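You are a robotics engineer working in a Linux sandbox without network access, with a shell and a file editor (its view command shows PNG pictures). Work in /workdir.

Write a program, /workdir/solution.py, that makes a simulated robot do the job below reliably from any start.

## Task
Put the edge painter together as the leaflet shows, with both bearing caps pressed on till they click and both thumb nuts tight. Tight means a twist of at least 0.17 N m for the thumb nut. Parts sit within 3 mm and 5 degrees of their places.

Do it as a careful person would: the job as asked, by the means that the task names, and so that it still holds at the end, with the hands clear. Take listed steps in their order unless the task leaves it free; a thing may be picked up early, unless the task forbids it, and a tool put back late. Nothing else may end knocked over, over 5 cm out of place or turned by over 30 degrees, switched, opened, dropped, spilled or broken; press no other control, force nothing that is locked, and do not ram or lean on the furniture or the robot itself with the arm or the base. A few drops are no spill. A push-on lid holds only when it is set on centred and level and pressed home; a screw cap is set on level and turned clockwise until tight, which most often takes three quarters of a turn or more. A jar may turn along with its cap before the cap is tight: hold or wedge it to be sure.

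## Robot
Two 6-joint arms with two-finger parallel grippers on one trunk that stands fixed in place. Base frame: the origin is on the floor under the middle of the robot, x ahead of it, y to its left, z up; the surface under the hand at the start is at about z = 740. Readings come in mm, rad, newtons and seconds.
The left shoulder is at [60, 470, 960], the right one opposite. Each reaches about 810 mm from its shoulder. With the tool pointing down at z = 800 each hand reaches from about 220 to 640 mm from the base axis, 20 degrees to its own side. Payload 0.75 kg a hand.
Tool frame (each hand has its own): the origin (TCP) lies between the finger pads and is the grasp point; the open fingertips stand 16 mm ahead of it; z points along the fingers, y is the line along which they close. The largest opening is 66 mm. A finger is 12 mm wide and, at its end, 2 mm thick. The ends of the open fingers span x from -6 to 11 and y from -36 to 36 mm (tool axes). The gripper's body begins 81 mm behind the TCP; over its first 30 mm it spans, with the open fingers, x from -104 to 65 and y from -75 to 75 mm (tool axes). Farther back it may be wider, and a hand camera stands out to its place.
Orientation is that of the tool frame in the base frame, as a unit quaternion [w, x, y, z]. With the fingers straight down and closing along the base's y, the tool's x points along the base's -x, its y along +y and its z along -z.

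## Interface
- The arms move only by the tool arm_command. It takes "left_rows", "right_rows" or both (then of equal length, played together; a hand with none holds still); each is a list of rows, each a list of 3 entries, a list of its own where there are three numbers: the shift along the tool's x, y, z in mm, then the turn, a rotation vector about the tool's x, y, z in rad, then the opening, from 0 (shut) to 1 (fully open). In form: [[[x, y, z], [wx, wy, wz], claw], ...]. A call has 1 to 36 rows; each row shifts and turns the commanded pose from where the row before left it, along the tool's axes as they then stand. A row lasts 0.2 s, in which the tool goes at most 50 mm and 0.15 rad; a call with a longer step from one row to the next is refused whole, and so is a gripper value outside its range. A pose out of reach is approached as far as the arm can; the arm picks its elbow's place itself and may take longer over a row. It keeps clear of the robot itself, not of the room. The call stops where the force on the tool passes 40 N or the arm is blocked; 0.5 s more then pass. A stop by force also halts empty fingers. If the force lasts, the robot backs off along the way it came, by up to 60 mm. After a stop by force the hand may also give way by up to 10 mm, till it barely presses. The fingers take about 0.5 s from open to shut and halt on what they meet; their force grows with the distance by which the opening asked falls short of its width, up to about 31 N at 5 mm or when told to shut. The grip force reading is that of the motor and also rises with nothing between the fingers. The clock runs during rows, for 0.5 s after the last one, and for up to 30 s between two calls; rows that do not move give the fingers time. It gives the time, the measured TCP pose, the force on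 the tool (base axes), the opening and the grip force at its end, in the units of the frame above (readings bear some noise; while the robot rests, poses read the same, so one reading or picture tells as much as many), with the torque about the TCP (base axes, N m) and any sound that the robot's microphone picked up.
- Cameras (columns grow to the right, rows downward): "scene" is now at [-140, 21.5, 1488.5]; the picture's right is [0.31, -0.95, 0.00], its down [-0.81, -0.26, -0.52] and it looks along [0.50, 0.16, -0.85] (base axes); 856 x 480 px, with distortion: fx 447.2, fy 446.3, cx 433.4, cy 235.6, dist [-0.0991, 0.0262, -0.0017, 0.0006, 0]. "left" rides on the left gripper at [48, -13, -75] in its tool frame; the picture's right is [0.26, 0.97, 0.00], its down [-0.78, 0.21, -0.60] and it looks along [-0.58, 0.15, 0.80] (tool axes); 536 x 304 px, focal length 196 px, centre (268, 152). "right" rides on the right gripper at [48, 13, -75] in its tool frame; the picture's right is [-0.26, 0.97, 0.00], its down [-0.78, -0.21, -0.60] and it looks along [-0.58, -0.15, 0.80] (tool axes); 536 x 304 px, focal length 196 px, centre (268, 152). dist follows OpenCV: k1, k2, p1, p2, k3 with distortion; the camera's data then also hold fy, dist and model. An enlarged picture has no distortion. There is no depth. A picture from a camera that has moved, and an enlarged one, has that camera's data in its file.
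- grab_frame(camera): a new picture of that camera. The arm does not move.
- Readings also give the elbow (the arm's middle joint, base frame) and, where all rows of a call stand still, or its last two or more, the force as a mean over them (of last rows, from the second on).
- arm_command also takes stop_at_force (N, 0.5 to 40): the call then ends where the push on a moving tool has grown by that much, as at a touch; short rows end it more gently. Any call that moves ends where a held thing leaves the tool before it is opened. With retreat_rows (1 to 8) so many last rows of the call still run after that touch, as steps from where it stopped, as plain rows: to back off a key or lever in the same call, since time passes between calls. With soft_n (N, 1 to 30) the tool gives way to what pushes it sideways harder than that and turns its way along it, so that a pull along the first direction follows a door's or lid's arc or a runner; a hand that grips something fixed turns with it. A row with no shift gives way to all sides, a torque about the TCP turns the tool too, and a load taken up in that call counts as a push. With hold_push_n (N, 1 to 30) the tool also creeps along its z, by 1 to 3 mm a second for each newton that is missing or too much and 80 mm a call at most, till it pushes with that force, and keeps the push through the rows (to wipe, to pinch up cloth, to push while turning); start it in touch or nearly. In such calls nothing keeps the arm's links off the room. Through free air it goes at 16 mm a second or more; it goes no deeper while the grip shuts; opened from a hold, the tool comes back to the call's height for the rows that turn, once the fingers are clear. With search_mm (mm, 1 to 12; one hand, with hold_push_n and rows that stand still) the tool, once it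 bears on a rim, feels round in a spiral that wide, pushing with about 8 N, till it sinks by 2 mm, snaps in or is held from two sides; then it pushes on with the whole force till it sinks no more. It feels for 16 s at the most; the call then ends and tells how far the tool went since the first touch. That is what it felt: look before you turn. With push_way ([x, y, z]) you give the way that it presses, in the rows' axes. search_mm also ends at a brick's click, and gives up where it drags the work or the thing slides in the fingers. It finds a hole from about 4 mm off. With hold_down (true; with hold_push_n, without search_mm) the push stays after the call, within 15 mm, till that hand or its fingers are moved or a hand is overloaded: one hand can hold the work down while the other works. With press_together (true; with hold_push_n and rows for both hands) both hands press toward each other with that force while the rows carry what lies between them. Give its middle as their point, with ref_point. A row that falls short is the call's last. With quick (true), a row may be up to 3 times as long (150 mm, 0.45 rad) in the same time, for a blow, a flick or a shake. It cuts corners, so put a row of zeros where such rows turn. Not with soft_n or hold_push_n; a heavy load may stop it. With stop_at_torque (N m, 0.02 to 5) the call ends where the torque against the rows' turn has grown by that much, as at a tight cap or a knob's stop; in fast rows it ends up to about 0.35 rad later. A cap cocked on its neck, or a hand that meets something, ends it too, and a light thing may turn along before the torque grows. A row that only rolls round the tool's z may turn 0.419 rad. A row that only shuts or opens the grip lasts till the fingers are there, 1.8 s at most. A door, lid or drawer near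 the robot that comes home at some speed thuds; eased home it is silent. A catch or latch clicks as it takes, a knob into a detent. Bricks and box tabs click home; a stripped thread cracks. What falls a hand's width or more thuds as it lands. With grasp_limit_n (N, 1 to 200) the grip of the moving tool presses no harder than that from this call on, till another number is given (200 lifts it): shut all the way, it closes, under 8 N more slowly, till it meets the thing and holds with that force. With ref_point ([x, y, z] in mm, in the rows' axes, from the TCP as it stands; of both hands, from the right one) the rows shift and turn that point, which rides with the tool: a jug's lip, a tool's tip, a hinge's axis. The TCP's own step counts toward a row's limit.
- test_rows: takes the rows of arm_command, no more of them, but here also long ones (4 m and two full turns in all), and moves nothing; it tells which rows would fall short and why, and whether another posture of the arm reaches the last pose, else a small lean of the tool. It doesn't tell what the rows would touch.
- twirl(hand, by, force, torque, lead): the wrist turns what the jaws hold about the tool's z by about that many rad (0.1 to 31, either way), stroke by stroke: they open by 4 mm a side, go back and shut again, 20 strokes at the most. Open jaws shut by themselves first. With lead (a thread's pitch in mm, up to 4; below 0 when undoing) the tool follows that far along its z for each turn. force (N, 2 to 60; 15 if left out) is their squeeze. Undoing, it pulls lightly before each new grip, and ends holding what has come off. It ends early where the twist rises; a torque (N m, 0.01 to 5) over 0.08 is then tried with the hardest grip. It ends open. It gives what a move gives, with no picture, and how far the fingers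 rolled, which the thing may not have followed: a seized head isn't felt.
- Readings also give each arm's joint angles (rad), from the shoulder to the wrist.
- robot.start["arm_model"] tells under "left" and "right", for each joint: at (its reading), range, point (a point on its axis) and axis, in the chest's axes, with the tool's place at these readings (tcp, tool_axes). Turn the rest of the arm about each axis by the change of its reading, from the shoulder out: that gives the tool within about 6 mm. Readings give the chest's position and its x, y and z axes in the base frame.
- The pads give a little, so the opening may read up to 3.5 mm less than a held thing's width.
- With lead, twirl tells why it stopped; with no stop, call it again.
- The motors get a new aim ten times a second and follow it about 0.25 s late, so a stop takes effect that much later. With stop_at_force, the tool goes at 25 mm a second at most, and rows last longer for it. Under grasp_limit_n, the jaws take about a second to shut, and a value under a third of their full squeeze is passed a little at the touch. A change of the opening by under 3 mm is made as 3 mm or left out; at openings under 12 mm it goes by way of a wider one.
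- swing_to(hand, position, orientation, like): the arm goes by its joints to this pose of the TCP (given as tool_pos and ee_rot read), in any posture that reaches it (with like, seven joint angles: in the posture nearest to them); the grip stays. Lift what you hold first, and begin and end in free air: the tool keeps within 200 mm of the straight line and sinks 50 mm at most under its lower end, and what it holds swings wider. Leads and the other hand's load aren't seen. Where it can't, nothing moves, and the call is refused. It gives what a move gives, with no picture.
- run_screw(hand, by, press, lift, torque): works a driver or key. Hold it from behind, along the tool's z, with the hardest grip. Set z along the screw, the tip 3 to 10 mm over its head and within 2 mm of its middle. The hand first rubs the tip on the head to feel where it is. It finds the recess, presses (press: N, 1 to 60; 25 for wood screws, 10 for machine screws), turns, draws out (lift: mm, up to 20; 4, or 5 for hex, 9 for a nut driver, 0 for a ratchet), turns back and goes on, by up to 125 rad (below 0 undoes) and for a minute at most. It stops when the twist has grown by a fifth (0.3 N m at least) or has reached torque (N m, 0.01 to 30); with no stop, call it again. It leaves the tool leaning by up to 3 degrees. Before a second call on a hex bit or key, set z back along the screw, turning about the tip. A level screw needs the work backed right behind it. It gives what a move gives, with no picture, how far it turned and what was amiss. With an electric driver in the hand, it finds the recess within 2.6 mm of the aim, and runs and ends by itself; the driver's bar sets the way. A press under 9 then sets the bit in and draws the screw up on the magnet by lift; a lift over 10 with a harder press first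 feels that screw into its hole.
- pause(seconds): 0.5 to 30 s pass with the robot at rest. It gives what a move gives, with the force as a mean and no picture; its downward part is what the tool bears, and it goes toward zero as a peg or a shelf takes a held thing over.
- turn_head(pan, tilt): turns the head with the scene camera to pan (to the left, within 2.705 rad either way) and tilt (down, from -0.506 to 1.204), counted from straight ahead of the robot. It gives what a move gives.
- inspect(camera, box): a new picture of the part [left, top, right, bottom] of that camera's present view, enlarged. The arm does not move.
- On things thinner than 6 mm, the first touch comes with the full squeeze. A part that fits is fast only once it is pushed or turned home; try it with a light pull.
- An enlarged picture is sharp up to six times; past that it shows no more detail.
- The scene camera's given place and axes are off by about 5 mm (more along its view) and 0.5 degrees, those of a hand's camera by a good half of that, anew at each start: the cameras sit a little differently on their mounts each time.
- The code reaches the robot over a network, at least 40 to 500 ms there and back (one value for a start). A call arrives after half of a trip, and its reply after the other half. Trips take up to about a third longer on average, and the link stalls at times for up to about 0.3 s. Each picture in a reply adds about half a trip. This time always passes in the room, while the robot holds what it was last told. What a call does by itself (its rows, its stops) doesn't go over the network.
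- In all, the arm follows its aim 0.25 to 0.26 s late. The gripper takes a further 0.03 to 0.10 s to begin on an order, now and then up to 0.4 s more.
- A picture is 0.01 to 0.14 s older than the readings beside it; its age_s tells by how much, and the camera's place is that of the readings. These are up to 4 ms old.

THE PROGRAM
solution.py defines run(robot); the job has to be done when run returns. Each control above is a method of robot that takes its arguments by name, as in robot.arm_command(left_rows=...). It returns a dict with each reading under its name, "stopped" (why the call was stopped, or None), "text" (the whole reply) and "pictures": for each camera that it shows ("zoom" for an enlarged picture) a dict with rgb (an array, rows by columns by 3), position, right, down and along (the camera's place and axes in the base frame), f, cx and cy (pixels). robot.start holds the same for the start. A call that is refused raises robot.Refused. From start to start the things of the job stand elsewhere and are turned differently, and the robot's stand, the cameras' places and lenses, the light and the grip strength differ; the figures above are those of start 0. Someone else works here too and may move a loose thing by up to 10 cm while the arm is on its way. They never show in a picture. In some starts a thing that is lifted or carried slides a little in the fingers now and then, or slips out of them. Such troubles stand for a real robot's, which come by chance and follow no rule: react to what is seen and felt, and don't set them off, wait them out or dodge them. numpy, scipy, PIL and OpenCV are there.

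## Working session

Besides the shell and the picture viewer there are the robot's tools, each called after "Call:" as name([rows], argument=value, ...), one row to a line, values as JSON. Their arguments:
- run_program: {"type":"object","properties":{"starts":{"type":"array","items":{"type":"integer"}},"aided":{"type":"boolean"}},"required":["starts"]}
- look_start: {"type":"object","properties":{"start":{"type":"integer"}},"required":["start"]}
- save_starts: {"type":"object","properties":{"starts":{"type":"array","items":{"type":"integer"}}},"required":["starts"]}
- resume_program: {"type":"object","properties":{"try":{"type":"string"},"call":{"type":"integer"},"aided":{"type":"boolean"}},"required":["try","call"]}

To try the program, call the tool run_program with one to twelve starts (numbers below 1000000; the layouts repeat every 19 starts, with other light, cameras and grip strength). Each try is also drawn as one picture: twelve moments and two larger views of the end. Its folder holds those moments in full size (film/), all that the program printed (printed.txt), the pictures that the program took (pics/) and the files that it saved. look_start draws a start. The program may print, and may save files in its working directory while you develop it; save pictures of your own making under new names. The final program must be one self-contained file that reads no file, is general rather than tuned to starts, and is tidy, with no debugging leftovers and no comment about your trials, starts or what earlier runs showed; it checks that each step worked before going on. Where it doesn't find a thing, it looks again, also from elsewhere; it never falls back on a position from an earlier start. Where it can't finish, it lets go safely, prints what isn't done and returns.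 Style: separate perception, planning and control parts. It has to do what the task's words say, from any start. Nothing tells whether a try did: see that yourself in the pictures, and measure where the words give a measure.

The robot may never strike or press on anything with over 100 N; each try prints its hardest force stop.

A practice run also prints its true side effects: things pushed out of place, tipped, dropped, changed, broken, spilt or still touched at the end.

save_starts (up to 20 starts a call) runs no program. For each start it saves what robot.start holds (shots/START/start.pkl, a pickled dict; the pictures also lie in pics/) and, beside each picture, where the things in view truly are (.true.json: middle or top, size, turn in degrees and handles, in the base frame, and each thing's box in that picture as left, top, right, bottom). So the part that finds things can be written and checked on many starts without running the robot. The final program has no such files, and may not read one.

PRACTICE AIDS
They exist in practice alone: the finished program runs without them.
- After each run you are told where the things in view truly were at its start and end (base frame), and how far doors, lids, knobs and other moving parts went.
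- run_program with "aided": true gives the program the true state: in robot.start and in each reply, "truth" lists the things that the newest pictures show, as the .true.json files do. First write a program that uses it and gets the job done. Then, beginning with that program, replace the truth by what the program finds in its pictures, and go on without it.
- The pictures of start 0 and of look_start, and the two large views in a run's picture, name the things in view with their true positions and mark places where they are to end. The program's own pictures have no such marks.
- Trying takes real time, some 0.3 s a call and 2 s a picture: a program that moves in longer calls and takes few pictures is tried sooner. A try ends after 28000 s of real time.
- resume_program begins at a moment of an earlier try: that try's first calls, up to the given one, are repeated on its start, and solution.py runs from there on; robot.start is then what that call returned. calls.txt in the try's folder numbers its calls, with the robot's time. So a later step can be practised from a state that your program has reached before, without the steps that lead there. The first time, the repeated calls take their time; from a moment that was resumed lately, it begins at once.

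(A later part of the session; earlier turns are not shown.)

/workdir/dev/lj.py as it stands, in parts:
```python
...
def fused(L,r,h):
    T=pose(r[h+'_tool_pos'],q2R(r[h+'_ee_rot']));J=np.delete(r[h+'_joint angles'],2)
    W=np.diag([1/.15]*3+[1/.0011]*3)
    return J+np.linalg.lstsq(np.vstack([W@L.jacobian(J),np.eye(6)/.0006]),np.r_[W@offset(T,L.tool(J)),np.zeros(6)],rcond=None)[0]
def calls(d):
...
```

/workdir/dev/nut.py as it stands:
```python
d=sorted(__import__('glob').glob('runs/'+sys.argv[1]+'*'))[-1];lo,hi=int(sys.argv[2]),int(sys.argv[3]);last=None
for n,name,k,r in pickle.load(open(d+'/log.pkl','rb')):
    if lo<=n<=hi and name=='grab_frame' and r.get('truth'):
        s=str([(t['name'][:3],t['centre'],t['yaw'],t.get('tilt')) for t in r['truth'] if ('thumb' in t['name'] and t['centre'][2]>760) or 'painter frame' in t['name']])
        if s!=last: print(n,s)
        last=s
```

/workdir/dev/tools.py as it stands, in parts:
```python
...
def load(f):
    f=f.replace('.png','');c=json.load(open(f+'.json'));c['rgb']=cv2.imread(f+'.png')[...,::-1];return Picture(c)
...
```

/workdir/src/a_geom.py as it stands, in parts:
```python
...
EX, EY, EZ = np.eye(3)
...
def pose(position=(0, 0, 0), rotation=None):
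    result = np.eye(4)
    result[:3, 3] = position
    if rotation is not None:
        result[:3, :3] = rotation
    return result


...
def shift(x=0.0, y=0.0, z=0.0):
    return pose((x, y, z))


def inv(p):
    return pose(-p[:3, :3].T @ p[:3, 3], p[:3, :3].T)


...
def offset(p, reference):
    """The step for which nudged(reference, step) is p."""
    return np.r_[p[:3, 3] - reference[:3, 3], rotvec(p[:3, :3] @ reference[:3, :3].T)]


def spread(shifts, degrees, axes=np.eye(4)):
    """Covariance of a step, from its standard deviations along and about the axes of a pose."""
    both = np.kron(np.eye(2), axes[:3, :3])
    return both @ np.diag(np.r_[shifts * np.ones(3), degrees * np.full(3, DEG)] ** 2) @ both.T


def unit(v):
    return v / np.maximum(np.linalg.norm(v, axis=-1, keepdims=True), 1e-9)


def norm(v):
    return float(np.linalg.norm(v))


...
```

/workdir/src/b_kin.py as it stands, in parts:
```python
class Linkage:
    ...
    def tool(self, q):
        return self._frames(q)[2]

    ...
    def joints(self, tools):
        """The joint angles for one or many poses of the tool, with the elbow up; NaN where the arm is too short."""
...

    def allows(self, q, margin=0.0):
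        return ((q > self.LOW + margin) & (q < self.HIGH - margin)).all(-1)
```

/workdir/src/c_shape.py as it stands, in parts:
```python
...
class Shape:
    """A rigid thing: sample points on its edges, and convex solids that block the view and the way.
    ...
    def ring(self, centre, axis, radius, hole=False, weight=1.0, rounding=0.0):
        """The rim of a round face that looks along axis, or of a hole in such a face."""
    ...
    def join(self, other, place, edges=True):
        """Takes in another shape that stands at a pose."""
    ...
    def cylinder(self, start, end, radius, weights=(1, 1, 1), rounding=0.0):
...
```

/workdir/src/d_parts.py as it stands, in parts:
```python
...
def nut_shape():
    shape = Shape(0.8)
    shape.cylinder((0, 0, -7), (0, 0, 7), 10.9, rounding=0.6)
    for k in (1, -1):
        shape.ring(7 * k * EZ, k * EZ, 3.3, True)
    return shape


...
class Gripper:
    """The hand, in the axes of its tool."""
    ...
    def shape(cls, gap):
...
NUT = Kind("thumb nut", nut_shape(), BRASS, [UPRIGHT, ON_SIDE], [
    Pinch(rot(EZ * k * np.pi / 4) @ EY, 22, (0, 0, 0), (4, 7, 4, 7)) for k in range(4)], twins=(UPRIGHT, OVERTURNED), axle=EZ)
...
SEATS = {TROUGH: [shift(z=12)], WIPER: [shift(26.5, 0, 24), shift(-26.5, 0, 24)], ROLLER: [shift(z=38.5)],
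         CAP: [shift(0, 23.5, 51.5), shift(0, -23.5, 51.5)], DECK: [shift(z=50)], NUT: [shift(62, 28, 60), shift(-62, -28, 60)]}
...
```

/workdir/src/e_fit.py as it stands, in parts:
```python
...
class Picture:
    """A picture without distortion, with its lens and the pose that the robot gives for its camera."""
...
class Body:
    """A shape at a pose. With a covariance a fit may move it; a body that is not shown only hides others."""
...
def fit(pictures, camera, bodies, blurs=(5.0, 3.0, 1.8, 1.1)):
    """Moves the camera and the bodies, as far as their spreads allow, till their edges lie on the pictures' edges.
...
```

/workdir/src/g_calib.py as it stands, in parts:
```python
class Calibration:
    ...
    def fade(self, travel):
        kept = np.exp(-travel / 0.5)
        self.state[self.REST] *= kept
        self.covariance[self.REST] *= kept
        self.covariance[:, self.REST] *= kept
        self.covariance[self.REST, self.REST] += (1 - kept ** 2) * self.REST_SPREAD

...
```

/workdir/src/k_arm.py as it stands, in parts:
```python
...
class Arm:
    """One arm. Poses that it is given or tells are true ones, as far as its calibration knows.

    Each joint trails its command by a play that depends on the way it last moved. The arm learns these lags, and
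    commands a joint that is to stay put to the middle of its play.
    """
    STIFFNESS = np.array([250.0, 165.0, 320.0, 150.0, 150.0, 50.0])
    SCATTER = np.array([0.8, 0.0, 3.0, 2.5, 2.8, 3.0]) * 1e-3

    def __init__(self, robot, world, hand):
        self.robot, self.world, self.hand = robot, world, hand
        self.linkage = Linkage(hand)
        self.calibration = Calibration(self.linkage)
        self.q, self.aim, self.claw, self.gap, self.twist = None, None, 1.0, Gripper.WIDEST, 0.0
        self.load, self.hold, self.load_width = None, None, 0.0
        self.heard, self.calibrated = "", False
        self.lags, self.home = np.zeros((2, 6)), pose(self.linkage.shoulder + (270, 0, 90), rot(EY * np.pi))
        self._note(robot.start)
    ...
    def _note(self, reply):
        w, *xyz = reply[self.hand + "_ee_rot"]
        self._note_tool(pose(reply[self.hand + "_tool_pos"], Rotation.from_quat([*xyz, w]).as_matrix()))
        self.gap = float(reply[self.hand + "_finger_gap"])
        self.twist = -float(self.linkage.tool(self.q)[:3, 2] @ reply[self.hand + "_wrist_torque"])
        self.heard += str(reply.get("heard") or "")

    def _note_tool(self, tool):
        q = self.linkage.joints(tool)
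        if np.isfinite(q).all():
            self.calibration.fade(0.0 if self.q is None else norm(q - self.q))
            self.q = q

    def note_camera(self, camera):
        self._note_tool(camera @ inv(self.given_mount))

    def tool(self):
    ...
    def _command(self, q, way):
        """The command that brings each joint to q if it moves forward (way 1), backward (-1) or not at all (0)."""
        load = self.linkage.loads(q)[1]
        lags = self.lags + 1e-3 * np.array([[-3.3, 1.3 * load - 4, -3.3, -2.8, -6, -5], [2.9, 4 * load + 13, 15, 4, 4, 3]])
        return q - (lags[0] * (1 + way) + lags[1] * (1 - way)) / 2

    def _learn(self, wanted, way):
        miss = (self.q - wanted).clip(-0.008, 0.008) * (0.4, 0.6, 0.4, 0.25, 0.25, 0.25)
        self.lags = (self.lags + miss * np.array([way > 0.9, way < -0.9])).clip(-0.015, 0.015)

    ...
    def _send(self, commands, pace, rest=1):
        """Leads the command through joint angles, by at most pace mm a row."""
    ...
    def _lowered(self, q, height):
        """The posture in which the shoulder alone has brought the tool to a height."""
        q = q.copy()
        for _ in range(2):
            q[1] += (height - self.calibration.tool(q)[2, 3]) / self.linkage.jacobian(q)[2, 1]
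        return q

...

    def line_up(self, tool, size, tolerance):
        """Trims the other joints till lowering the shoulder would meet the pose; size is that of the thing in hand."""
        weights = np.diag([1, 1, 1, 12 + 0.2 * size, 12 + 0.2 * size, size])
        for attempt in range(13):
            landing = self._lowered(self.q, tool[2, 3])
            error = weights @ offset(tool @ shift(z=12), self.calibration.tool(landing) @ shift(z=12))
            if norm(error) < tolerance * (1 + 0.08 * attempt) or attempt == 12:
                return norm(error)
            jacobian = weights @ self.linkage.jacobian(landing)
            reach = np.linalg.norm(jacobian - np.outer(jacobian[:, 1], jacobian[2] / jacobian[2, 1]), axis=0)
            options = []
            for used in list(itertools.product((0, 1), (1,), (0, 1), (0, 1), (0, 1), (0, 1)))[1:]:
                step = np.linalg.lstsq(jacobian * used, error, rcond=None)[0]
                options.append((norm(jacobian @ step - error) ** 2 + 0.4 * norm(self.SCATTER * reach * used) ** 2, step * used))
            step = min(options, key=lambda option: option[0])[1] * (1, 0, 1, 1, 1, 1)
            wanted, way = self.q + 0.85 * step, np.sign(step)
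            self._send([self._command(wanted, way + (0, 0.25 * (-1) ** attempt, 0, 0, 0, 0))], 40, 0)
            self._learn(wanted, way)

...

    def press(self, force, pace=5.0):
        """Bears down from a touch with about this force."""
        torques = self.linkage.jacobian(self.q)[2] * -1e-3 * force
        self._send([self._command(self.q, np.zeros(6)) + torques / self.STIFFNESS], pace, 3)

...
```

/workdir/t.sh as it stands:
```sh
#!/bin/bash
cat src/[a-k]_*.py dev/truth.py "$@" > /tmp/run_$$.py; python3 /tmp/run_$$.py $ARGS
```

```bash
cd /workdir && cat > dev/t21.py <<'E'
d=sorted(glob.glob('runs/'+sys.argv[1]+'*'))[-1];j=int(sys.argv[2]);sg=int(sys.argv[3]);out=[]
for c in calls(d):
    p=c['path'][:,j];dp=np.diff(p);mv=np.flatnonzero(np.abs(dp)>2e-4)
    if len(mv) and sg*dp[mv[-1]]>0 and sg*(c['q']-c['q0'])[j]>0.006 and not c['k'].get('stop_at_torque'):
        out.append((c['h'][0],round(1e3*dp[mv[-1]]),c['n'],len(mv),c['rows']-1-mv[-1],'z%4.0f load %4.1f'%(c['z'],c['load'][j]),'dq%5.0f lag%5.1f'%(1e3*(c['q']-c['q0'])[j],1e3*(c['q']-c['qc'])[j])))
for o in sorted(out): print(*o)
E
ARGS="020 1 1" ./t.sh dev/lj.py dev/t21.py
```

```text
l 1 2025 36 0 z 855 load  6.8 dq   35 lag  4.0
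l 2 1749 36 0 z 850 load  6.8 dq   81 lag  5.1
l 2 2353 1 1 z 812 load  6.9 dq    6 lag  5.8
l 3 1219 1 1 z 812 load  7.0 dq    7 lag  6.5
l 4 929 36 0 z 852 load  6.9 dq  137 lag  4.8
l 4 1480 1 1 z 812 load  7.0 dq    8 lag  4.5
l 4 2666 1 1 z 812 load  6.9 dq    6 lag  5.7
l 4 2776 1 1 z 811 load  6.9 dq    9 lag  6.0
l 5 466 2 1 z 786 load  9.3 dq   10 lag 11.2
l 5 652 2 1 z 769 load 10.0 dq    6 lag  4.4
l 6 98 2 1 z 776 load  9.9 dq   15 lag 12.3
l 6 119 3 1 z 763 load 10.1 dq   15 lag 12.3
l 6 2324 1 1 z 812 load  6.9 dq    7 lag  5.8
l 7 16 36 0 z 877 load  9.1 dq  251 lag  0.3
l 7 71 2 1 z 759 load  8.9 dq   12 lag  9.8
l 7 475 2 1 z 816 load  8.4 dq   15 lag  9.6
l 7 601 3 1 z 812 load  8.4 dq   12 lag  1.4
l 7 1130 1 1 z 812 load  7.1 dq    6 lag  6.2
l 7 1908 1 1 z 812 load  7.1 dq    7 lag  7.9
l 7 1957 1 1 z 812 load  6.9 dq    7 lag  6.9
l 7 2538 1 1 z 812 load  7.0 dq    7 lag  6.4
l 8 146 4 1 z 808 load  8.1 dq   15 lag -5.9
l 8 156 4 1 z 802 load  8.1 dq   30 lag  5.4
l 8 668 2 1 z 828 load  7.1 dq   12 lag  4.5
l 8 690 2 1 z 760 load  8.6 dq   12 lag  5.7
l 8 1588 1 1 z 812 load  7.0 dq    8 lag  7.9
l 8 2036 1 1 z 813 load  6.9 dq    6 lag  4.7
l 8 2072 1 1 z 812 load  7.0 dq    7 lag  7.5
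l 9 136 2 1 z 808 load  8.1 dq    7 lag -4.0
l 9 1046 1 1 z 812 load  7.2 dq    9 lag  6.8
l 9 1093 1 1 z 812 load  7.0 dq    8 lag  6.8
l 9 2365 1 1 z 813 load  6.9 dq    7 lag  4.5
l 10 669 3 1 z 818 load  7.1 dq   25 lag  0.2
l 10 2468 1 1 z 812 load  7.0 dq    8 lag  5.8
l 11 29 36 0 z 891 load  8.4 dq  393 lag  7.6
l 11 2264 1 1 z 813 load  6.9 dq    8 lag  4.6
l 12 157 6 1 z 775 load  8.2 dq   65 lag  1.0
l 12 595 2 1 z 820 load  8.4 dq   20 lag  6.8
l 15 128 2 1 z 812 load  8.1 dq   32 lag  5.7
l 15 457 23 1 z 837 load  9.1 dq 1078 lag  3.6
l 15 699 2 1 z 826 load  7.4 dq   34 lag  7.7
l 16 926 34 1 z 886 load  6.3 dq  541 lag  0.9
l 18 661 2 1 z 835 load  7.0 dq   25 lag  6.0
l 18 2021 36 0 z 890 load  6.8 dq  625 lag  4.0
l 19 6 36 0 z1002 load  7.5 dq  682 lag  2.8
l 19 7 8 1 z 975 load  8.3 dq  156 lag  6.9
l 20 1746 30 1 z 876 load  6.5 dq  584 lag  4.4
l 21 80 2 1 z 760 load  8.5 dq   43 lag  6.4
l 21 930 5 1 z 836 load  7.0 dq   35 lag  3.5
l 21 933 2 1 z 815 load  7.1 dq   41 lag  5.1
l 21 1750 3 1 z 838 load  6.9 dq   24 lag  3.7
l 21 2026 6 1 z 839 load  6.8 dq   28 lag  5.3
l 21 2306 2 1 z 816 load  6.9 dq   44 lag  4.4
l 21 2581 2 1 z 814 load  6.8 dq   44 lag  8.3
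l 22 30 12 1 z 911 load  9.5 dq  265 lag 14.7
l 22 65 5 1 z 766 load  8.9 dq   80 lag  7.1
l 22 683 4 1 z 765 load  8.6 dq   79 lag  5.3
l 22 1471 2 1 z 816 load  7.0 dq   42 lag  5.5
l 23 732 2 1 z 822 load  7.1 dq   42 lag  4.3
l 23 1211 2 1 z 816 load  7.0 dq   45 lag  6.0
l 23 1753 2 1 z 816 load  7.0 dq   44 lag  4.8
l 23 2029 2 1 z 816 load  6.9 dq   42 lag  4.3
l 25 460 4 1 z 790 load  9.3 dq   93 lag  7.9
l 25 1204 30 1 z 893 load  7.4 dq  753 lag  8.3
l 25 2574 32 1 z 871 load  7.5 dq  800 lag  3.2
l 30 1464 28 1 z 878 load  7.6 dq  827 lag  6.4
l 34 90 8 1 z 820 load  9.6 dq  200 lag  5.2
l 35 580 4 1 z 766 load  9.7 dq  138 lag 12.8
l 37 93 4 1 z 782 load  9.9 dq  134 lag  2.9
l 37 110 20 1 z 801 load  9.6 dq 1237 lag  7.9
l 44 113 5 1 z 768 load 10.1 dq  163 lag  8.9
l 48 647 4 1 z 774 load 10.0 dq  170 lag  1.6
l 48 2300 16 1 z 898 load  7.1 dq  732 lag  0.1
l 51 1208 3 1 z 839 load  6.9 dq   10 lag  3.9
l 53 62 21 1 z 810 load  8.8 dq 1054 lag  8.0
l 53 1468 2 1 z 838 load  6.9 dq   16 lag  5.0
l 54 577 21 1 z 811 load  9.4 dq 1150 lag  8.7
l 56 644 21 1 z 814 load  9.6 dq 1187 lag  7.4
l 57 680 33 1 z 810 load  8.5 dq  998 lag  7.9
l 57 2578 3 1 z 836 load  6.8 dq   12 lag  5.0
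r 2 178 1 1 z 760 load 10.0 dq    7 lag  6.7
r 2 209 1 1 z 757 load  9.0 dq   10 lag  7.6
r 3 56 36 0 z 863 load  8.5 dq  117 lag  6.3
r 3 57 12 1 z 901 load  8.6 dq   40 lag  6.1
r 4 348 1 1 z 796 load 10.1 dq    7 lag  0.5
r 5 443 2 1 z 789 load  9.7 dq    7 lag  4.7
r 6 364 1 1 z 796 load 10.1 dq    9 lag -6.6
r 6 396 2 1 z 766 load  7.0 dq    8 lag  3.3
r 6 535 10 3 z 799 load  9.8 dq    9 lag-29.2
r 6 548 19 1 z 848 load  8.1 dq  205 lag  3.7
r 6 623 2 1 z 766 load  8.7 dq    8 lag  6.0
r 7 346 2 1 z 796 load 10.1 dq    6 lag  0.5
r 7 442 2 1 z 794 load  9.7 dq   12 lag  7.8
r 7 569 2 1 z 767 load  8.4 dq    9 lag  5.8
r 8 190 2 1 z 765 load  9.1 dq    7 lag  0.7
r 8 224 8 1 z 792 load  9.9 dq   44 lag -1.0
r 8 251 4 1 z 791 load 10.0 dq   18 lag  0.5
r 8 317 6 1 z 796 load 10.1 dq   20 lag-11.8
r 8 333 7 1 z 796 load 10.1 dq   38 lag -3.8
r 8 401 36 0 z 866 load  8.2 dq  107 lag  2.1
r 8 402 36 0 z 853 load  9.6 dq  296 lag  4.4
r 8 514 2 1 z 761 load  8.5 dq   14 lag  4.4
r 8 634 2 1 z 766 load  6.7 dq    7 lag  1.5
r 10 406 2 1 z 805 load  9.7 dq   22 lag  3.8
r 10 498 22 1 z 853 load  7.8 dq  874 lag  3.1
r 11 53 19 1 z 893 load  8.4 dq  187 lag  7.9
r 12 523 2 1 z 811 load  9.8 dq   20 lag 10.7
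r 16 305 3 1 z 795 load 10.1 dq   14 lag-19.4
r 17 188 2 1 z 770 load  9.1 dq   29 lag  2.4
r 17 350 1 1 z 798 load 10.1 dq    8 lag 11.9
r 19 283 8 1 z 814 load  9.9 dq  218 lag  3.5
r 21 567 2 1 z 772 load  8.4 dq   37 lag  7.8
r 21 618 4 1 z 771 load  8.7 dq   79 lag  5.8
r 22 375 2 1 z 772 load  8.2 dq   35 lag  1.3
r 22 632 2 1 z 770 load  6.7 dq   45 lag  5.9
r 25 215 13 1 z 812 load  9.7 dq  160 lag  3.0
r 25 403 2 1 z 817 load  9.6 dq   43 lag  2.0
r 26 168 36 0 z 902 load  8.8 dq  935 lag  5.9
r 28 554 4 1 z 764 load  7.0 dq  113 lag  5.9
r 31 390 4 1 z 769 load  7.0 dq  124 lag  4.3
r 33 282 36 0 z 899 load  9.4 dq 1124 lag  4.4
r 34 202 4 1 z 766 load  9.0 dq  126 lag  2.2
r 37 218 2 1 z 793 load  9.8 dq   69 lag  6.5
r 42 372 19 1 z 789 load  8.2 dq 1028 lag  5.5
r 47 615 19 1 z 816 load  8.5 dq 1014 lag  5.1
r 50 172 4 1 z 770 load 10.0 dq  171 lag  1.7
r 52 564 34 1 z 790 load  8.3 dq  340 lag  7.3
r 55 545 14 1 z 866 load  6.7 dq  721 lag  1.9
r 56 169 9 1 z 809 load  9.6 dq  266 lag  8.9
r 60 185 7 1 z 781 load  9.1 dq  116 lag  5.6
r 61 35 15 1 z 956 load  8.5 dq  915 lag -4.7
r 61 504 29 1 z 791 load  9.0 dq 1140 lag  1.0
r 62 387 10 1 z 812 load  6.6 dq   31 lag  1.1
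r 63 199 32 1 z 807 load  8.6 dq   48 lag  3.2
r 91 286 1 1 z 797 load 10.1 dq   97 lag  9.0
```

```bash
cd /workdir && ARGS="020 700 930" ./t.sh dev/nut.py | cut -c1-150; grep -vE " look |guess" runs/020*/notes.txt | awk '$1>=700 && $1<=930' | cut -c1-260; head -5 runs/020*/calls.txt; sed -n 814,822p runs/020*/calls.txt | cut -c1-200
```

```text
700 [('edg', [404.0, 93.0, 772.0], -65.0, 0), ('thu', [353.0, 134.0, 814.0], 37.0, 2)]
709 [('edg', [404.0, 93.0, 772.0], -65.0, 0), ('thu', [354.0, 135.0, 814.0], 38.0, 6)]
727 [('edg', [404.0, 93.0, 772.0], -65.0, 0), ('thu', [352.0, 137.0, 806.0], 38.0, 0)]
744 [('edg', [403.0, 93.0, 772.0], -64.0, 0), ('thu', [350.0, 136.0, 806.0], 94.0, 0)]
753 [('edg', [402.0, 93.0, 772.0], -63.0, 0), ('thu', [349.0, 136.0, 805.0], 149.0, 0)]
762 [('edg', [402.0, 93.0, 772.0], -63.0, 0), ('thu', [349.0, 136.0, 804.0], -155.0, 0)]
770 [('edg', [401.0, 93.0, 772.0], -63.0, 0), ('thu', [348.0, 135.0, 803.0], -97.0, 0)]
778 [('edg', [401.0, 93.0, 772.0], -63.0, 0), ('thu', [348.0, 135.0, 803.0], -38.0, 0)]
789 [('edg', [401.0, 93.0, 772.0], -62.0, 0), ('thu', [347.0, 135.0, 802.0], 22.0, 0)]
801 [('edg', [400.0, 92.0, 772.0], -61.0, 0), ('thu', [346.0, 133.0, 801.0], 81.0, 0)]
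810 [('edg', [399.0, 93.0, 772.0], -61.0, 0), ('thu', [344.0, 134.0, 800.0], 142.0, 0)]
822 [('edg', [399.0, 94.0, 772.0], -62.0, 0), ('thu', [345.0, 135.0, 800.0], 105.0, 0)]
848 [('edg', [399.0, 94.0, 772.0], -61.0, 0), ('thu', [344.0, 135.0, 800.0], 102.0, 0)]
859 [('edg', [398.0, 94.0, 772.0], -61.0, 0), ('thu', [344.0, 134.0, 800.0], 102.0, 0)]
886 [('edg', [398.0, 94.0, 772.0], -61.0, 0), ('thu', [344.0, 135.0, 800.0], 101.0, 0)]
924 [('edg', [398.0, 94.0, 772.0], -61.0, 0), ('thu', [344.0, 135.0, 800.0], 100.0, 0)]
701 hold thumb nut [-0.0 0.0 -0.0 | 0.3 0.4 0.0] 0.82 240
702 lined up 0.48
706 down thumb nut [0.2 -1.8 5.6 | -0.2 0.5 -0.1]
710 hold thumb nut [-0.0 0.0 -0.4 | -0.5 3.0 0.0] 0.81 242
718 lined up 0.73
720 entered [-0.1 1.0 -0.9 | 1.2 0.3 -0.1]
723 down thumb nut [0.2 1.2 0.1 | 0.2 0.2 0.0]
728 seated thumb nut [0.8 -0.0 1.8 | -0.6 2.6 0.2] 0.79 336
736 seated thumb nut [-0.5 -0.2 0.9 | 0.1 -2.6 -1.0] 0.78 344
739 at nut [-1.1 -1.4 -0.9 | 0.1 0.1 0.5] 7.25
741 stroke False -2.64 -0.01 20.90
745 seated thumb nut [-0.5 -0.2 0.8 | 0.2 -2.4 -3.0] 0.81 344
748 at nut [-0.6 -0.8 -0.4 | 0.4 0.3 0.0] 7.21
750 stroke False -2.65 0.01 20.50
754 seated thumb nut [-0.3 -0.0 0.3 | 0.8 -2.5 3.4] 0.81 344
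757 at nut [-0.0 -0.3 -0.2 | 0.5 0.5 -0.4] 6.70
759 stroke False -2.65 -0.00 20.50
763 seated thumb nut [-0.3 -0.1 0.3 | 0.6 -2.6 4.7] 0.81 344
765 at nut [0.4 -0.8 0.3 | 0.5 0.8 -1.0] 6.12
767 stroke False -2.66 0.06 20.50
771 seated thumb nut [-0.3 -0.1 0.2 | 0.7 -2.2 5.1] 0.80 344
773 at nut [0.9 -0.5 0.7 | 0.4 1.0 -0.6] 5.49
775 stroke False -2.68 0.03 20.50
779 seated thumb nut [-0.3 -0.3 0.1 | 0.1 -2.3 -3.4] 0.81 344
784 at nut [-0.2 -1.2 0.3 | 0.8 1.3 -1.4] 4.71
786 stroke False -2.68 0.03 20.50
790 seated thumb nut [-0.2 -0.2 0.1 | -0.2 -2.0 -1.1] 0.80 346
796 at nut [1.2 -2.1 1.0 | 1.3 1.8 -1.9] 3.96
798 stroke False -2.69 0.01 20.50
802 seated thumb nut [-0.4 -0.1 0.3 | 0.6 -2.3 -4.1] 0.81 346
805 at nut [-1.4 0.5 -3.1 | 0.7 1.7 -1.3] 3.37
807 stroke False -2.68 0.02 20.50
811 seated thumb nut [-0.0 0.2 -0.1 | -0.4 -2.4 -4.8] 0.81 346
816 at nut [0.4 -0.8 0.5 | -0.3 0.3 -2.2] 2.38
818 EXTRA arm_command stopped in row 6 (left hand): the torque grew by the amount asked; the commanded pose is now the measured one {}
819 stroke True 1.92 -0.07 20.50
823 seated thumb nut [0.1 0.3 -0.2 | 0.7 -2.7 2.4] 0.81 342
830 at nut [-0.6 -0.0 -0.8 | 0.3 1.2 0.9] 2.17
845 twists [0.06 0.11 0.07 0.13 0.13 0.19 0.24 0.24 0.22 0.16 0.09 0.13 0.09 0.04] 20.90
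845 stroke False 1.95 0.04 20.90
849 seated thumb nut [-0.2 0.2 0.3 | -0.2 -2.6 -2.8] 0.79 344
853 at nut [0.1 -1.0 0.9 | 0.2 1.2 0.8] 1.63
855 EXTRA arm_command stopped in row 3 (left hand): the torque grew by the amount asked; the commanded pose is now the measured one {}
856 stroke True 2.36 0.03 20.50
860 seated thumb nut [-0.3 0.2 0.3 | -0.5 -3.1 -4.7] 0.81 344
867 at nut [0.6 -0.5 -1.1 | 0.2 1.9 1.1] 1.92
883 twists [0.13 0.08 0.06 0.06 0.1  0.16 0.19 0.18 0.17 0.17 0.13 0.1  0.15 0.03 0.09] 20.90
883 stroke False 1.90 0.09 20.90
887 seated thumb nut [-0.2 0.1 0.2 | 0.7 -2.6 -0.6] 0.79 344
891 at nut [0.4 -0.9 1.0 | 0.3 1.8 0.0] 1.26
893 EXTRA arm_command stopped in row 3 (left hand): the torque grew by the amount asked; the commanded pose is now the measured one {}
894 stroke True 2.31 -0.02 20.50
898 seated thumb nut [-0.1 0.2 0.1 | 0.1 -2.4 -3.1] 0.81 344
903 at nut [0.9 -1.4 0.1 | 1.0 1.1 0.4] 1.32
919 twists [0.15 0.09 0.09 0.05 0.08 0.11 0.17 0.23 0.24 0.19 0.13 0.09 0.09 0.1  0.01] 20.50
919 stroke False 1.91 0.01 20.50
919 TROUBLE the thumb nut does not get tight
928 seated thumb nut [0.2 -0.4 1.8 | 2.1 -0.3 0.3] 0.79 294
1 1.8 s swing_to
2 3.5 s swing_to
3 4.7 s turn_head
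4 4.8 s grab_frame
5 5.6 s inspect
814 986.4 s arm_command
815 987.4 s arm_command
816 988.1 s arm_command
817 989.3 s arm_command
818 991.1 s arm_command
819 991.9 s swing_to
820 993.0 s arm_command
821 994.2 s arm_command
822 994.3 s grab_frame
```

```bash
cd /workdir && cat mj.py; ls runs/020_start9 | head -30; ls runs/020_start9/pics | sed -n 1,6p; ls runs/020_start9/pics | wc -l; python3 - <<'E'
import cv2,glob,numpy as np
d='runs/020_start9/'
a=cv2.imread(d+'L849.jpg');b=cv2.imread(d+'L710.jpg');print(a.shape)
w=a.shape[1]
cv2.imwrite('v/a.png',np.vstack([cv2.resize(x[:,536:],None,fx=1.6,fy=1.6,interpolation=cv2.INTER_CUBIC) for x in (a,b)]))
E
```

```text
import sys,glob,cv2,numpy as np
d=sys.argv[1]
if not d.startswith('runs'): d=sorted(glob.glob('runs/'+d+'*'))[-1]
ims=[]
for a in sys.argv[2:]:
    z=a.endswith('z');f=a.endswith('f');n=int(a.rstrip('zfp'))
    if a.endswith('p'): im=cv2.imread(glob.glob(f'{d}/pics/{n:03d}_*.png')[0]);im=(255*(im/255.)**0.7).astype('u1')
    else: im=cv2.imread(f'{d}/L{n:03d}.jpg')
    parts=[im[:,536:]] if z else [im[:,:536]] if f else [im] if a.endswith('p') else [im[:,:536],im[:,536:]]
    for p in parts:
        p=np.ascontiguousarray(p);cv2.putText(p,a,(4,14),0,0.5,(0,255,255),1);ims.append(p)
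cols=2 if len(ims)<=4 else 3
h=max(i.shape[0] for i in ims);w=max(i.shape[1] for i in ims);M=np.zeros((-(-len(ims)//cols)*h,cols*w,3),'u1')
for k,i in enumerate(ims): M[k//cols*h:k//cols*h+i.shape[0],k%cols*w:k%cols*w+i.shape[1]]=i
cv2.imwrite('v/a.png',M)
L015.jpg
L025.jpg
L028.jpg
L032.jpg
L043.jpg
L052.jpg
L055.jpg
L059.jpg
L064.jpg
L067.jpg
L074.jpg
L079.jpg
L089.jpg
L092.jpg
L095.jpg
L1005.jpg
L1017.jpg
L1042.jpg
L105.jpg
L1054.jpg
L1078.jpg
L1089.jpg
L112.jpg
L1127.jpg
L1138.jpg
L115.jpg
L1162.jpg
L1176.jpg
L1206.jpg
L1210.jpg
000_left.json
000_left.png
000_right.json
000_right.png
000_scene.json
000_scene.png
1018
(304, 1072, 3)
```

View /workdir/v/a.png

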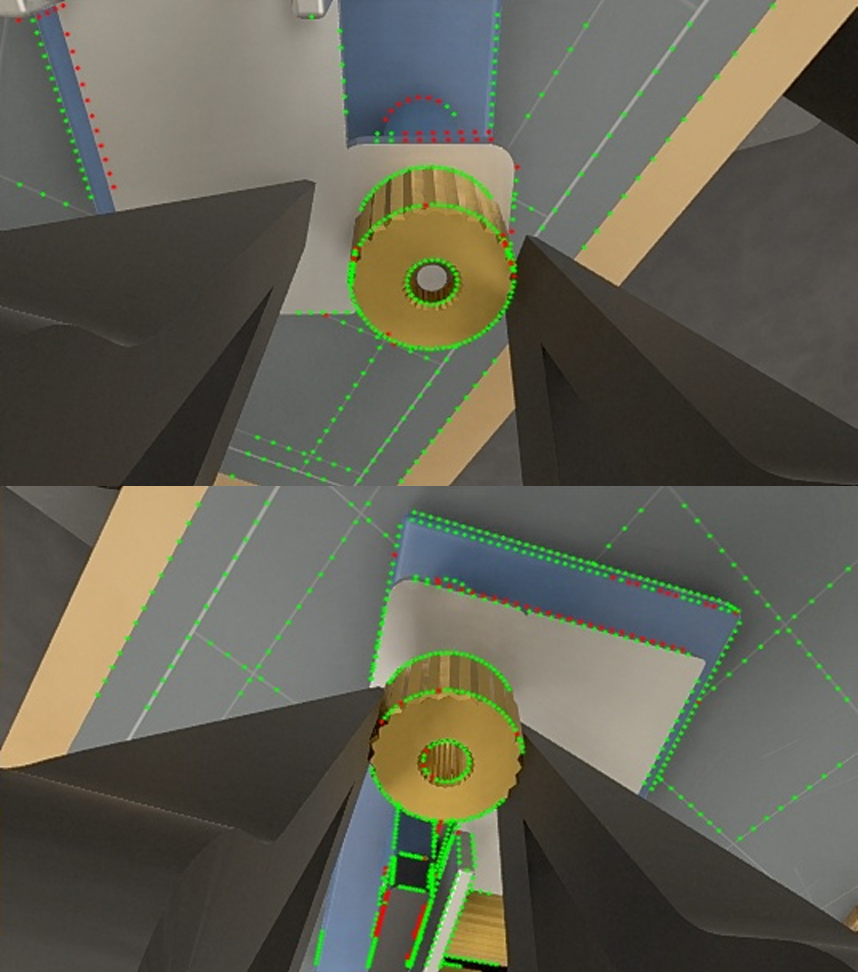

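```bash
cd /workdir && ls runs/020_start9/pics | grep -E "^(06[3-7]|82[2-3]|84[89])_|^4[0-9][0-9]_" | head -8; python3 - <<'E'
import pickle,json
L=pickle.load(open('runs/020_start9/log.pkl','rb'))
print([ (n,name) for n,name,k,r in L if name in('grab_frame','inspect')][:8])
for n,name,k,r in L:
    if n==822: print([t for t in r['truth'] if 'thumb' in t['name']])
E
ls runs/020_start9/pics | sed -n 7,20p; cat runs/020_start9/pics/004_*.json | head -30
```

```text
063_right.json
063_right.png
064_zoom.json
064_zoom.png
405_scene.json
405_scene.png
406_zoom.json
406_zoom.png
[(4, 'grab_frame'), (5, 'inspect'), (9, 'grab_frame'), (10, 'inspect'), (12, 'grab_frame'), (13, 'inspect'), (14, 'grab_frame'), (15, 'inspect')]
[{'name': 'thumb nut', 'centre': [354.0, -1.0, 747.0], 'size': [22.0, 22.0, 14.0], 'yaw': 53.0, 'tilt': 0, 'foot_top_z': [740.0, 754.0]}, {'name': 'thumb nut', 'centre': [345.0, 135.0, 800.0], 'size': [22.0, 22.0, 14.0], 'yaw': 105.0, 'tilt': 0, 'foot_top_z': [793.0, 807.0]}]
004_scene.json
004_scene.png
005_zoom.json
005_zoom.png
010_left.json
010_left.png
011_zoom.json
011_zoom.png
014_left.json
014_left.png
015_zoom.json
015_zoom.png
016_left.json
016_left.png
{"position": [-126.5, -0.2, 1501.1], "right": [-0.0018, -1.0, 0.0], "down": [-0.752, 0.0013, -0.6591], "along": [0.6591, -0.0012, -0.752], "f": 425.5, "cx": 433.4, "cy": 235.6, "fy": 424.7, "dist": [-0.0991, 0.0262, -0.0017, 0.0006, 0], "model": "radial", "age_s": 0.026}
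```

```bash
cd /workdir && cat > dev/pics.py <<'E'
import glob
def load_run(tag):
    d=sorted(glob.glob('runs/'+tag+'*'))[-1];log=pickle.load(open(d+'/log.pkl','rb'))
    files=sorted((f for f in glob.glob(d+'/pics/*.png') if not os.path.basename(f).startswith('000_')),key=lambda f:int(os.path.basename(f).split('_')[0]))
    shots=[(n,r) for n,name,k,r in log if name in('grab_frame','inspect')]
    assert len(files)==len(shots),(len(files),len(shots))
    table={n:(f,list(r['pictures'].values())[0],r.get('truth')) for (n,r),f in zip(shots,files)}
    def picture(n):
        f,data,_=table[n];return Picture(dict(data,rgb=cv2.imread(f)[...,::-1]))
    def pictures(n):
        a,b=picture(n-1),picture(n);b.drift=inv(a.camera)@b.camera;return [a,b]
    return {l['n']:l for l in pickle.load(open(d+'/looks.pkl','rb'))},pictures,table
def note(*a): pass
E
cat > dev/t22.py <<'E'
looks,pictures,table=load_run('020')
cases=[]
for n in (64,67,89,682,685,823,849,860,887,898,928,932):
    if n not in looks: continue
    l=looks[n];things=l['things'];frame=things[0][1]
    if n>800: place=frame@SEATS[NUT][0];p2=frame@SEATS[NUT][1];place=min((place,p2),key=lambda p:norm(p[:2,3]-(337,141)))
    else: place=min((t[1] for t in things if t[0]=='thumb nut'),key=lambda p:norm(p[:3,3]-l['cam'][:3,3]))
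    hand=Shape(1).join(Gripper.shape(l['gap']),inv(l['mount']),False)
    cases.append((n,pictures(n),Body(hand,l['cam']),place))
print([c[0] for c in cases])
for R,r,hole,w in [(10.9,.6,3.3,1),(10.7,.6,3.3,1),(10.7,0,3.3,1),(10.5,0,3.3,1),(10.7,0,3.1,1),(10.7,0,3.5,1),(10.7,0.3,3.3,1),(10.9,0,3.3,1)]:
    s=Shape(.8);s.cylinder((0,0,-7),(0,0,7),R,rounding=r)
    for k in (1,-1): s.ring(7*k*EZ,k*EZ,hole,True,w)
    out=[]
    for n,pics,cam,place in cases:
        b=Body(s,place,spread(2,8));fit(pics[::-1],cam,[b],(3,1.8,1.1,1.1))
        toward=unit((cam.pose[:3,3]-place[:3,3])*(1,1,0));up=b.pose[:3,2]*np.sign(b.pose[2,2]);d=b.pose[:3,3]-place[:3,3]
        out.append([d@toward,d[2],np.degrees(up@toward),np.degrees(up@np.cross(EZ,toward)),b.support])
    out=np.array(out);print(R,r,hole,'mean',out.mean(0),'z',out[:,1].round(1),'tilt',out[:,2].round(1))
E
./t.sh dev/pics.py dev/t22.py
```

```text
[64, 67, 89, 682, 685, 823, 849, 860, 887, 898, 928, 932]
10.9 0.6 3.3 mean [-0.07  0.91  1.83 -0.1   0.79] z [-0.9  0.4  0.3 -1.5  0.2  2.1  2.1  2.3  1.7  1.7  1.2  1.3] tilt [-0.9  2.2  0.7 -0.6  2.3  2.6  2.8  3.3  2.9  2.7  1.2  2.7]
10.7 0.6 3.3 mean [ 0.5   2.09  1.91 -0.02  0.78] z [ 1.2  1.7  2.3  0.6  1.6  3.2  3.2  3.4  2.8  2.8 -0.7  2.9] tilt [-0.6  2.5  1.  -0.8  2.5  2.9  2.8  3.3  3.   2.9  0.5  2.9]
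10.7 0 3.3 mean [-0.07  0.9   1.25  0.05  0.79] z [-0.1  0.5  0.9 -0.8  0.4  1.9  1.6  1.6  1.3  1.4  0.3  1.8] tilt [-1.1  1.8  0.6 -1.1  1.9  2.3  2.4  2.5  2.3  2.2 -1.2  2.3]
10.5 0 3.3 mean [0.63 2.53 1.48 0.08 0.79] z [1.9 1.8 2.9 1.6 1.7 3.1 2.7 2.8 2.5 2.5 3.4 3.5] tilt [-0.9  2.   0.8 -0.8  2.   2.5  2.3  2.7  2.6  2.4 -0.5  2.7]
10.7 0 3.1 mean [-0.07  0.95  1.16  0.09  0.78] z [ 0.   0.5  1.1 -0.5  0.3  1.9  1.6  1.7  1.3  1.3  0.2  1.9] tilt [-1.   1.6  1.  -0.7  1.5  2.1  2.5  2.2  2.1  2.1 -1.9  2.4]
10.7 0 3.5 mean [-0.08  0.94  1.15  0.16  0.78] z [-0.   0.4  1.2 -0.9  0.3  1.8  1.3  1.5  1.2  1.2  1.4  1.7] tilt [-0.9  1.7  0.8 -1.3  1.6  2.1  1.9  2.2  2.   1.9 -0.1  2.1]
10.7 0.3 3.3 mean [0.24 1.61 1.56 0.17 0.79] z [ 0.5  1.2  1.6 -0.   0.9  2.6  2.1  2.4  2.2  1.8  1.4  2.5] tilt [-1.   2.3  0.9 -0.9  2.   2.6  2.4  3.1  2.7  2.4 -0.7  2.8]
10.9 0 3.3 mean [-0.73 -0.58  1.1   0.06  0.78] z [-2.1 -0.8 -1.  -2.8 -1.   1.   0.3  0.4  0.2  0.3 -1.6  0.3] tilt [-1.1  1.6  0.4 -1.   1.6  2.1  2.   2.3  2.1  1.9 -1.   2.2]
```

```bash
cd /workdir && sed -i 's/^for R,r,hole,w in .*/for R,r,hole,H in [(10.85,0,3.3,7),(10.85,0,3.3,7.2),(10.85,0,3.3,7.35),(10.85,0,3.5,7.2),(10.8,0,3.5,7.2),(10.8,0,3.4,7.35)]:\n    w=1/; s/s.cylinder((0,0,-7),(0,0,7)/s.cylinder((0,0,-H),(0,0,H)/; s/s.ring(7\*k/s.ring(H*k/; s/print(R,r,hole,/print(R,H,hole,/' dev/t22.py && ./t.sh dev/pics.py dev/t22.py
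```

```text
[64, 67, 89, 682, 685, 823, 849, 860, 887, 898, 928, 932]
10.85 7 3.3 mean [-0.56 -0.23  1.08  0.08  0.78] z [-1.6 -0.5 -0.5 -2.3 -0.7  1.2  0.6  0.7  0.6  0.5 -1.5  0.7] tilt [-1.1  1.7  0.6 -1.   1.7  2.1  2.   2.3  2.1  1.9 -1.4  2.3]
10.85 7.2 3.3 mean [-0.71 -0.58  1.53  0.11  0.79] z [-1.9 -0.9 -0.8 -2.6 -1.   0.6  0.2  0.3  0.  -0.  -1.3  0.4] tilt [-0.7  2.1  0.9 -0.7  2.   2.5  2.5  2.8  2.7  2.3 -0.5  2.7]
10.85 7.35 3.3 mean [-0.79 -0.79  1.87  0.    0.78] z [-2.1 -1.3 -0.9 -2.8 -1.3  0.3 -0.1 -0.1 -0.3 -0.3 -0.9  0.3] tilt [-0.6  2.3  1.2 -0.5  2.3  2.9  2.9  3.   3.   2.7  0.2  3. ]
10.85 7.2 3.5 mean [-0.72 -0.57  1.45  0.09  0.78] z [-2.  -1.  -0.7 -2.8 -1.1  0.5  0.1  0.2  0.  -0.2 -0.1  0.2] tilt [-0.7  1.9  0.7 -1.   1.9  2.4  2.2  2.6  2.4  2.2  0.4  2.5]
10.8 7.2 3.5 mean [-0.55 -0.21  1.48  0.19  0.78] z [-1.4 -0.7 -0.  -2.3 -0.8  1.   0.4  0.5  0.3  0.2 -0.2  0.6] tilt [-0.8  2.   0.9 -1.   1.9  2.4  2.2  2.7  2.4  2.4  0.3  2.5]
10.8 7.35 3.4 mean [-0.66 -0.48  1.85 -0.01  0.78] z [-1.7 -1.  -0.6 -2.4 -1.   0.6  0.1  0.2 -0.  -0.2 -0.2  0.5] tilt [-0.6  2.3  1.  -0.5  2.3  2.8  2.7  3.1  2.9  2.7  0.5  2.9]
```

```bash
cd /workdir && python3 - <<'E'
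import re
def sub(path,old,new):
    s=open(path).read();assert s.count(old)==1,(path,old,s.count(old));open(path,'w').write(s.replace(old,new))
sub('src/d_parts.py',"shape.cylinder((0, 0, -7), (0, 0, 7), 10.9, rounding=0.6)","shape.cylinder((0, 0, -7), (0, 0, 7), 10.8)")
A='src/k_arm.py'
sub(A,'''    SCATTER = np.array([0.8, 0.0, 3.0, 2.5, 2.8, 3.0]) * 1e-3
''','''    SCATTER = np.array([0.8, 0.0, 3.0, 2.5, 2.8, 3.0]) * 1e-3
    SHOULDER, LIGHT_PUSH = np.eye(6)[1], 0.012
''')
sub(A,'''        self._note_tool(pose(reply[self.hand + "_tool_pos"], Rotation.from_quat([*xyz, w]).as_matrix()))
''','''        tool = pose(reply[self.hand + "_tool_pos"], Rotation.from_quat([*xyz, w]).as_matrix())
        self._note_joints(self.linkage.fused(np.delete(reply[self.hand + "_joint angles"], 2), tool))
''')
sub(A,'''    def _note_tool(self, tool):
        q = self.linkage.joints(tool)
        if np.isfinite(q).all():
            self.calibration.fade(0.0 if self.q is None else norm(q - self.q))
            self.q = q

    def note_camera(self, camera):
        self._note_tool(camera @ inv(self.given_mount))
''','''    def _note_joints(self, q):
        self.calibration.fade(0.0 if self.q is None else norm(q - self.q))
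        self.q = q

    def note_camera(self, camera):
        self._note_joints(self.linkage.fused(self.q, camera @ inv(self.given_mount)))
''')
sub(A,"(0.4, 0.6, 0.4, 0.25, 0.25, 0.25)","(0.3, 0.3, 0.3, 0.2, 0.2, 0.2)")
s=open(A).read()
a=s.index("    def line_up(");b=s.index("    def press(")
s=s[:a]+'''    def line_up(self, tool, above, size, tolerance):
        """Hovers some mm above a pose, and trims the other joints till lowering the shoulder alone would meet it.

        size is that of the thing in hand.
        """
        weights, level = np.diag([1, 1, 1, 15 + 0.3 * size, 15 + 0.3 * size, size]), tool[2, 3]
        for attempt in range(12):
            landing = self._lowered(self.q, level)
            error = weights @ offset(tool @ shift(z=12), self.calibration.tool(landing) @ shift(z=12))
            if norm(error) < tolerance * (1 + 0.1 * attempt) and self.tool()[2, 3] < level + above + 6:
                break
            jacobian = weights @ self.linkage.jacobian(landing)
            reach = np.linalg.norm(jacobian - np.outer(jacobian[:, 1], jacobian[2] / jacobian[2, 1]), axis=0)
            options = []
            for used in list(itertools.product((0, 1), (1,), (0, 1), (0, 1), (0, 1), (0, 1)))[1:]:
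                step = np.linalg.lstsq(jacobian * used, error, rcond=None)[0]
                options.append((norm(jacobian @ step - error) ** 2 + 0.4 * norm(self.SCATTER * reach * used) ** 2, step * used))
            wanted = self.q + 0.85 * min(options, key=lambda option: option[0])[1] * (1 - self.SHOULDER)
            if not -3 < self.calibration.tool(wanted)[2, 3] - level - above < 5:
                wanted = self._lowered(wanted, level + above)
            way = np.sign(wanted - self.q)
            self._send([self._command(wanted, way + 0.25 * (-1) ** attempt * self.SHOULDER * (way == 0))], 40, int(way[1] != 0))
            self._learn(wanted, way)
        note("lined up", attempt, norm(error), self.tool()[2, 3] - level)

    def lower(self, height, push=0.0):
        """Lowers the tool with the shoulder alone, and commands that joint farther by the angle push.

        Tells how far above the height the tool has come to rest.
        """
        start = self.q
        self._send([self._command(start, 0.8 * self.SHOULDER)], 40, 0)
        self._send([self._command(self._lowered(start, height) + push * self.SHOULDER, self.SHOULDER)], 5.0)
        return self.tool()[2, 3] - height

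    def rub(self, radius):
        """Leads the tool round a small level circle with the wrist alone; the other joints keep up their push."""
        angles = np.linspace(0, 2 * np.pi, 9) + radius
        circle = radius * np.array([np.cos(angles), np.sin(angles), 0 * angles])
        wrist = np.linalg.solve(self.linkage.jacobian(self.q)[[0, 1, 5], 3:], circle).T
        centre = self.linkage.joints(self.aim)
        self._send([*(centre + np.r_[0, 0, 0, step] for step in wrist), centre], 40)

'''+s[b:]
open(A,'w').write(s)
sub('src/b_kin.py','''    def allows(''','''    def fused(self, q, tool):
        """The joint angles that agree best with coarse readings of them and with a reading of the tool's pose."""
        weights = np.diag([4e-3] * 3 + [0.55] * 3)
        system = np.vstack([weights @ self.jacobian(q), np.eye(6)])
        return q + np.linalg.lstsq(system, np.r_[weights @ offset(tool, self.tool(q)), np.zeros(6)], rcond=None)[0]

    def allows(''')
E
```

```text
(no output)
```

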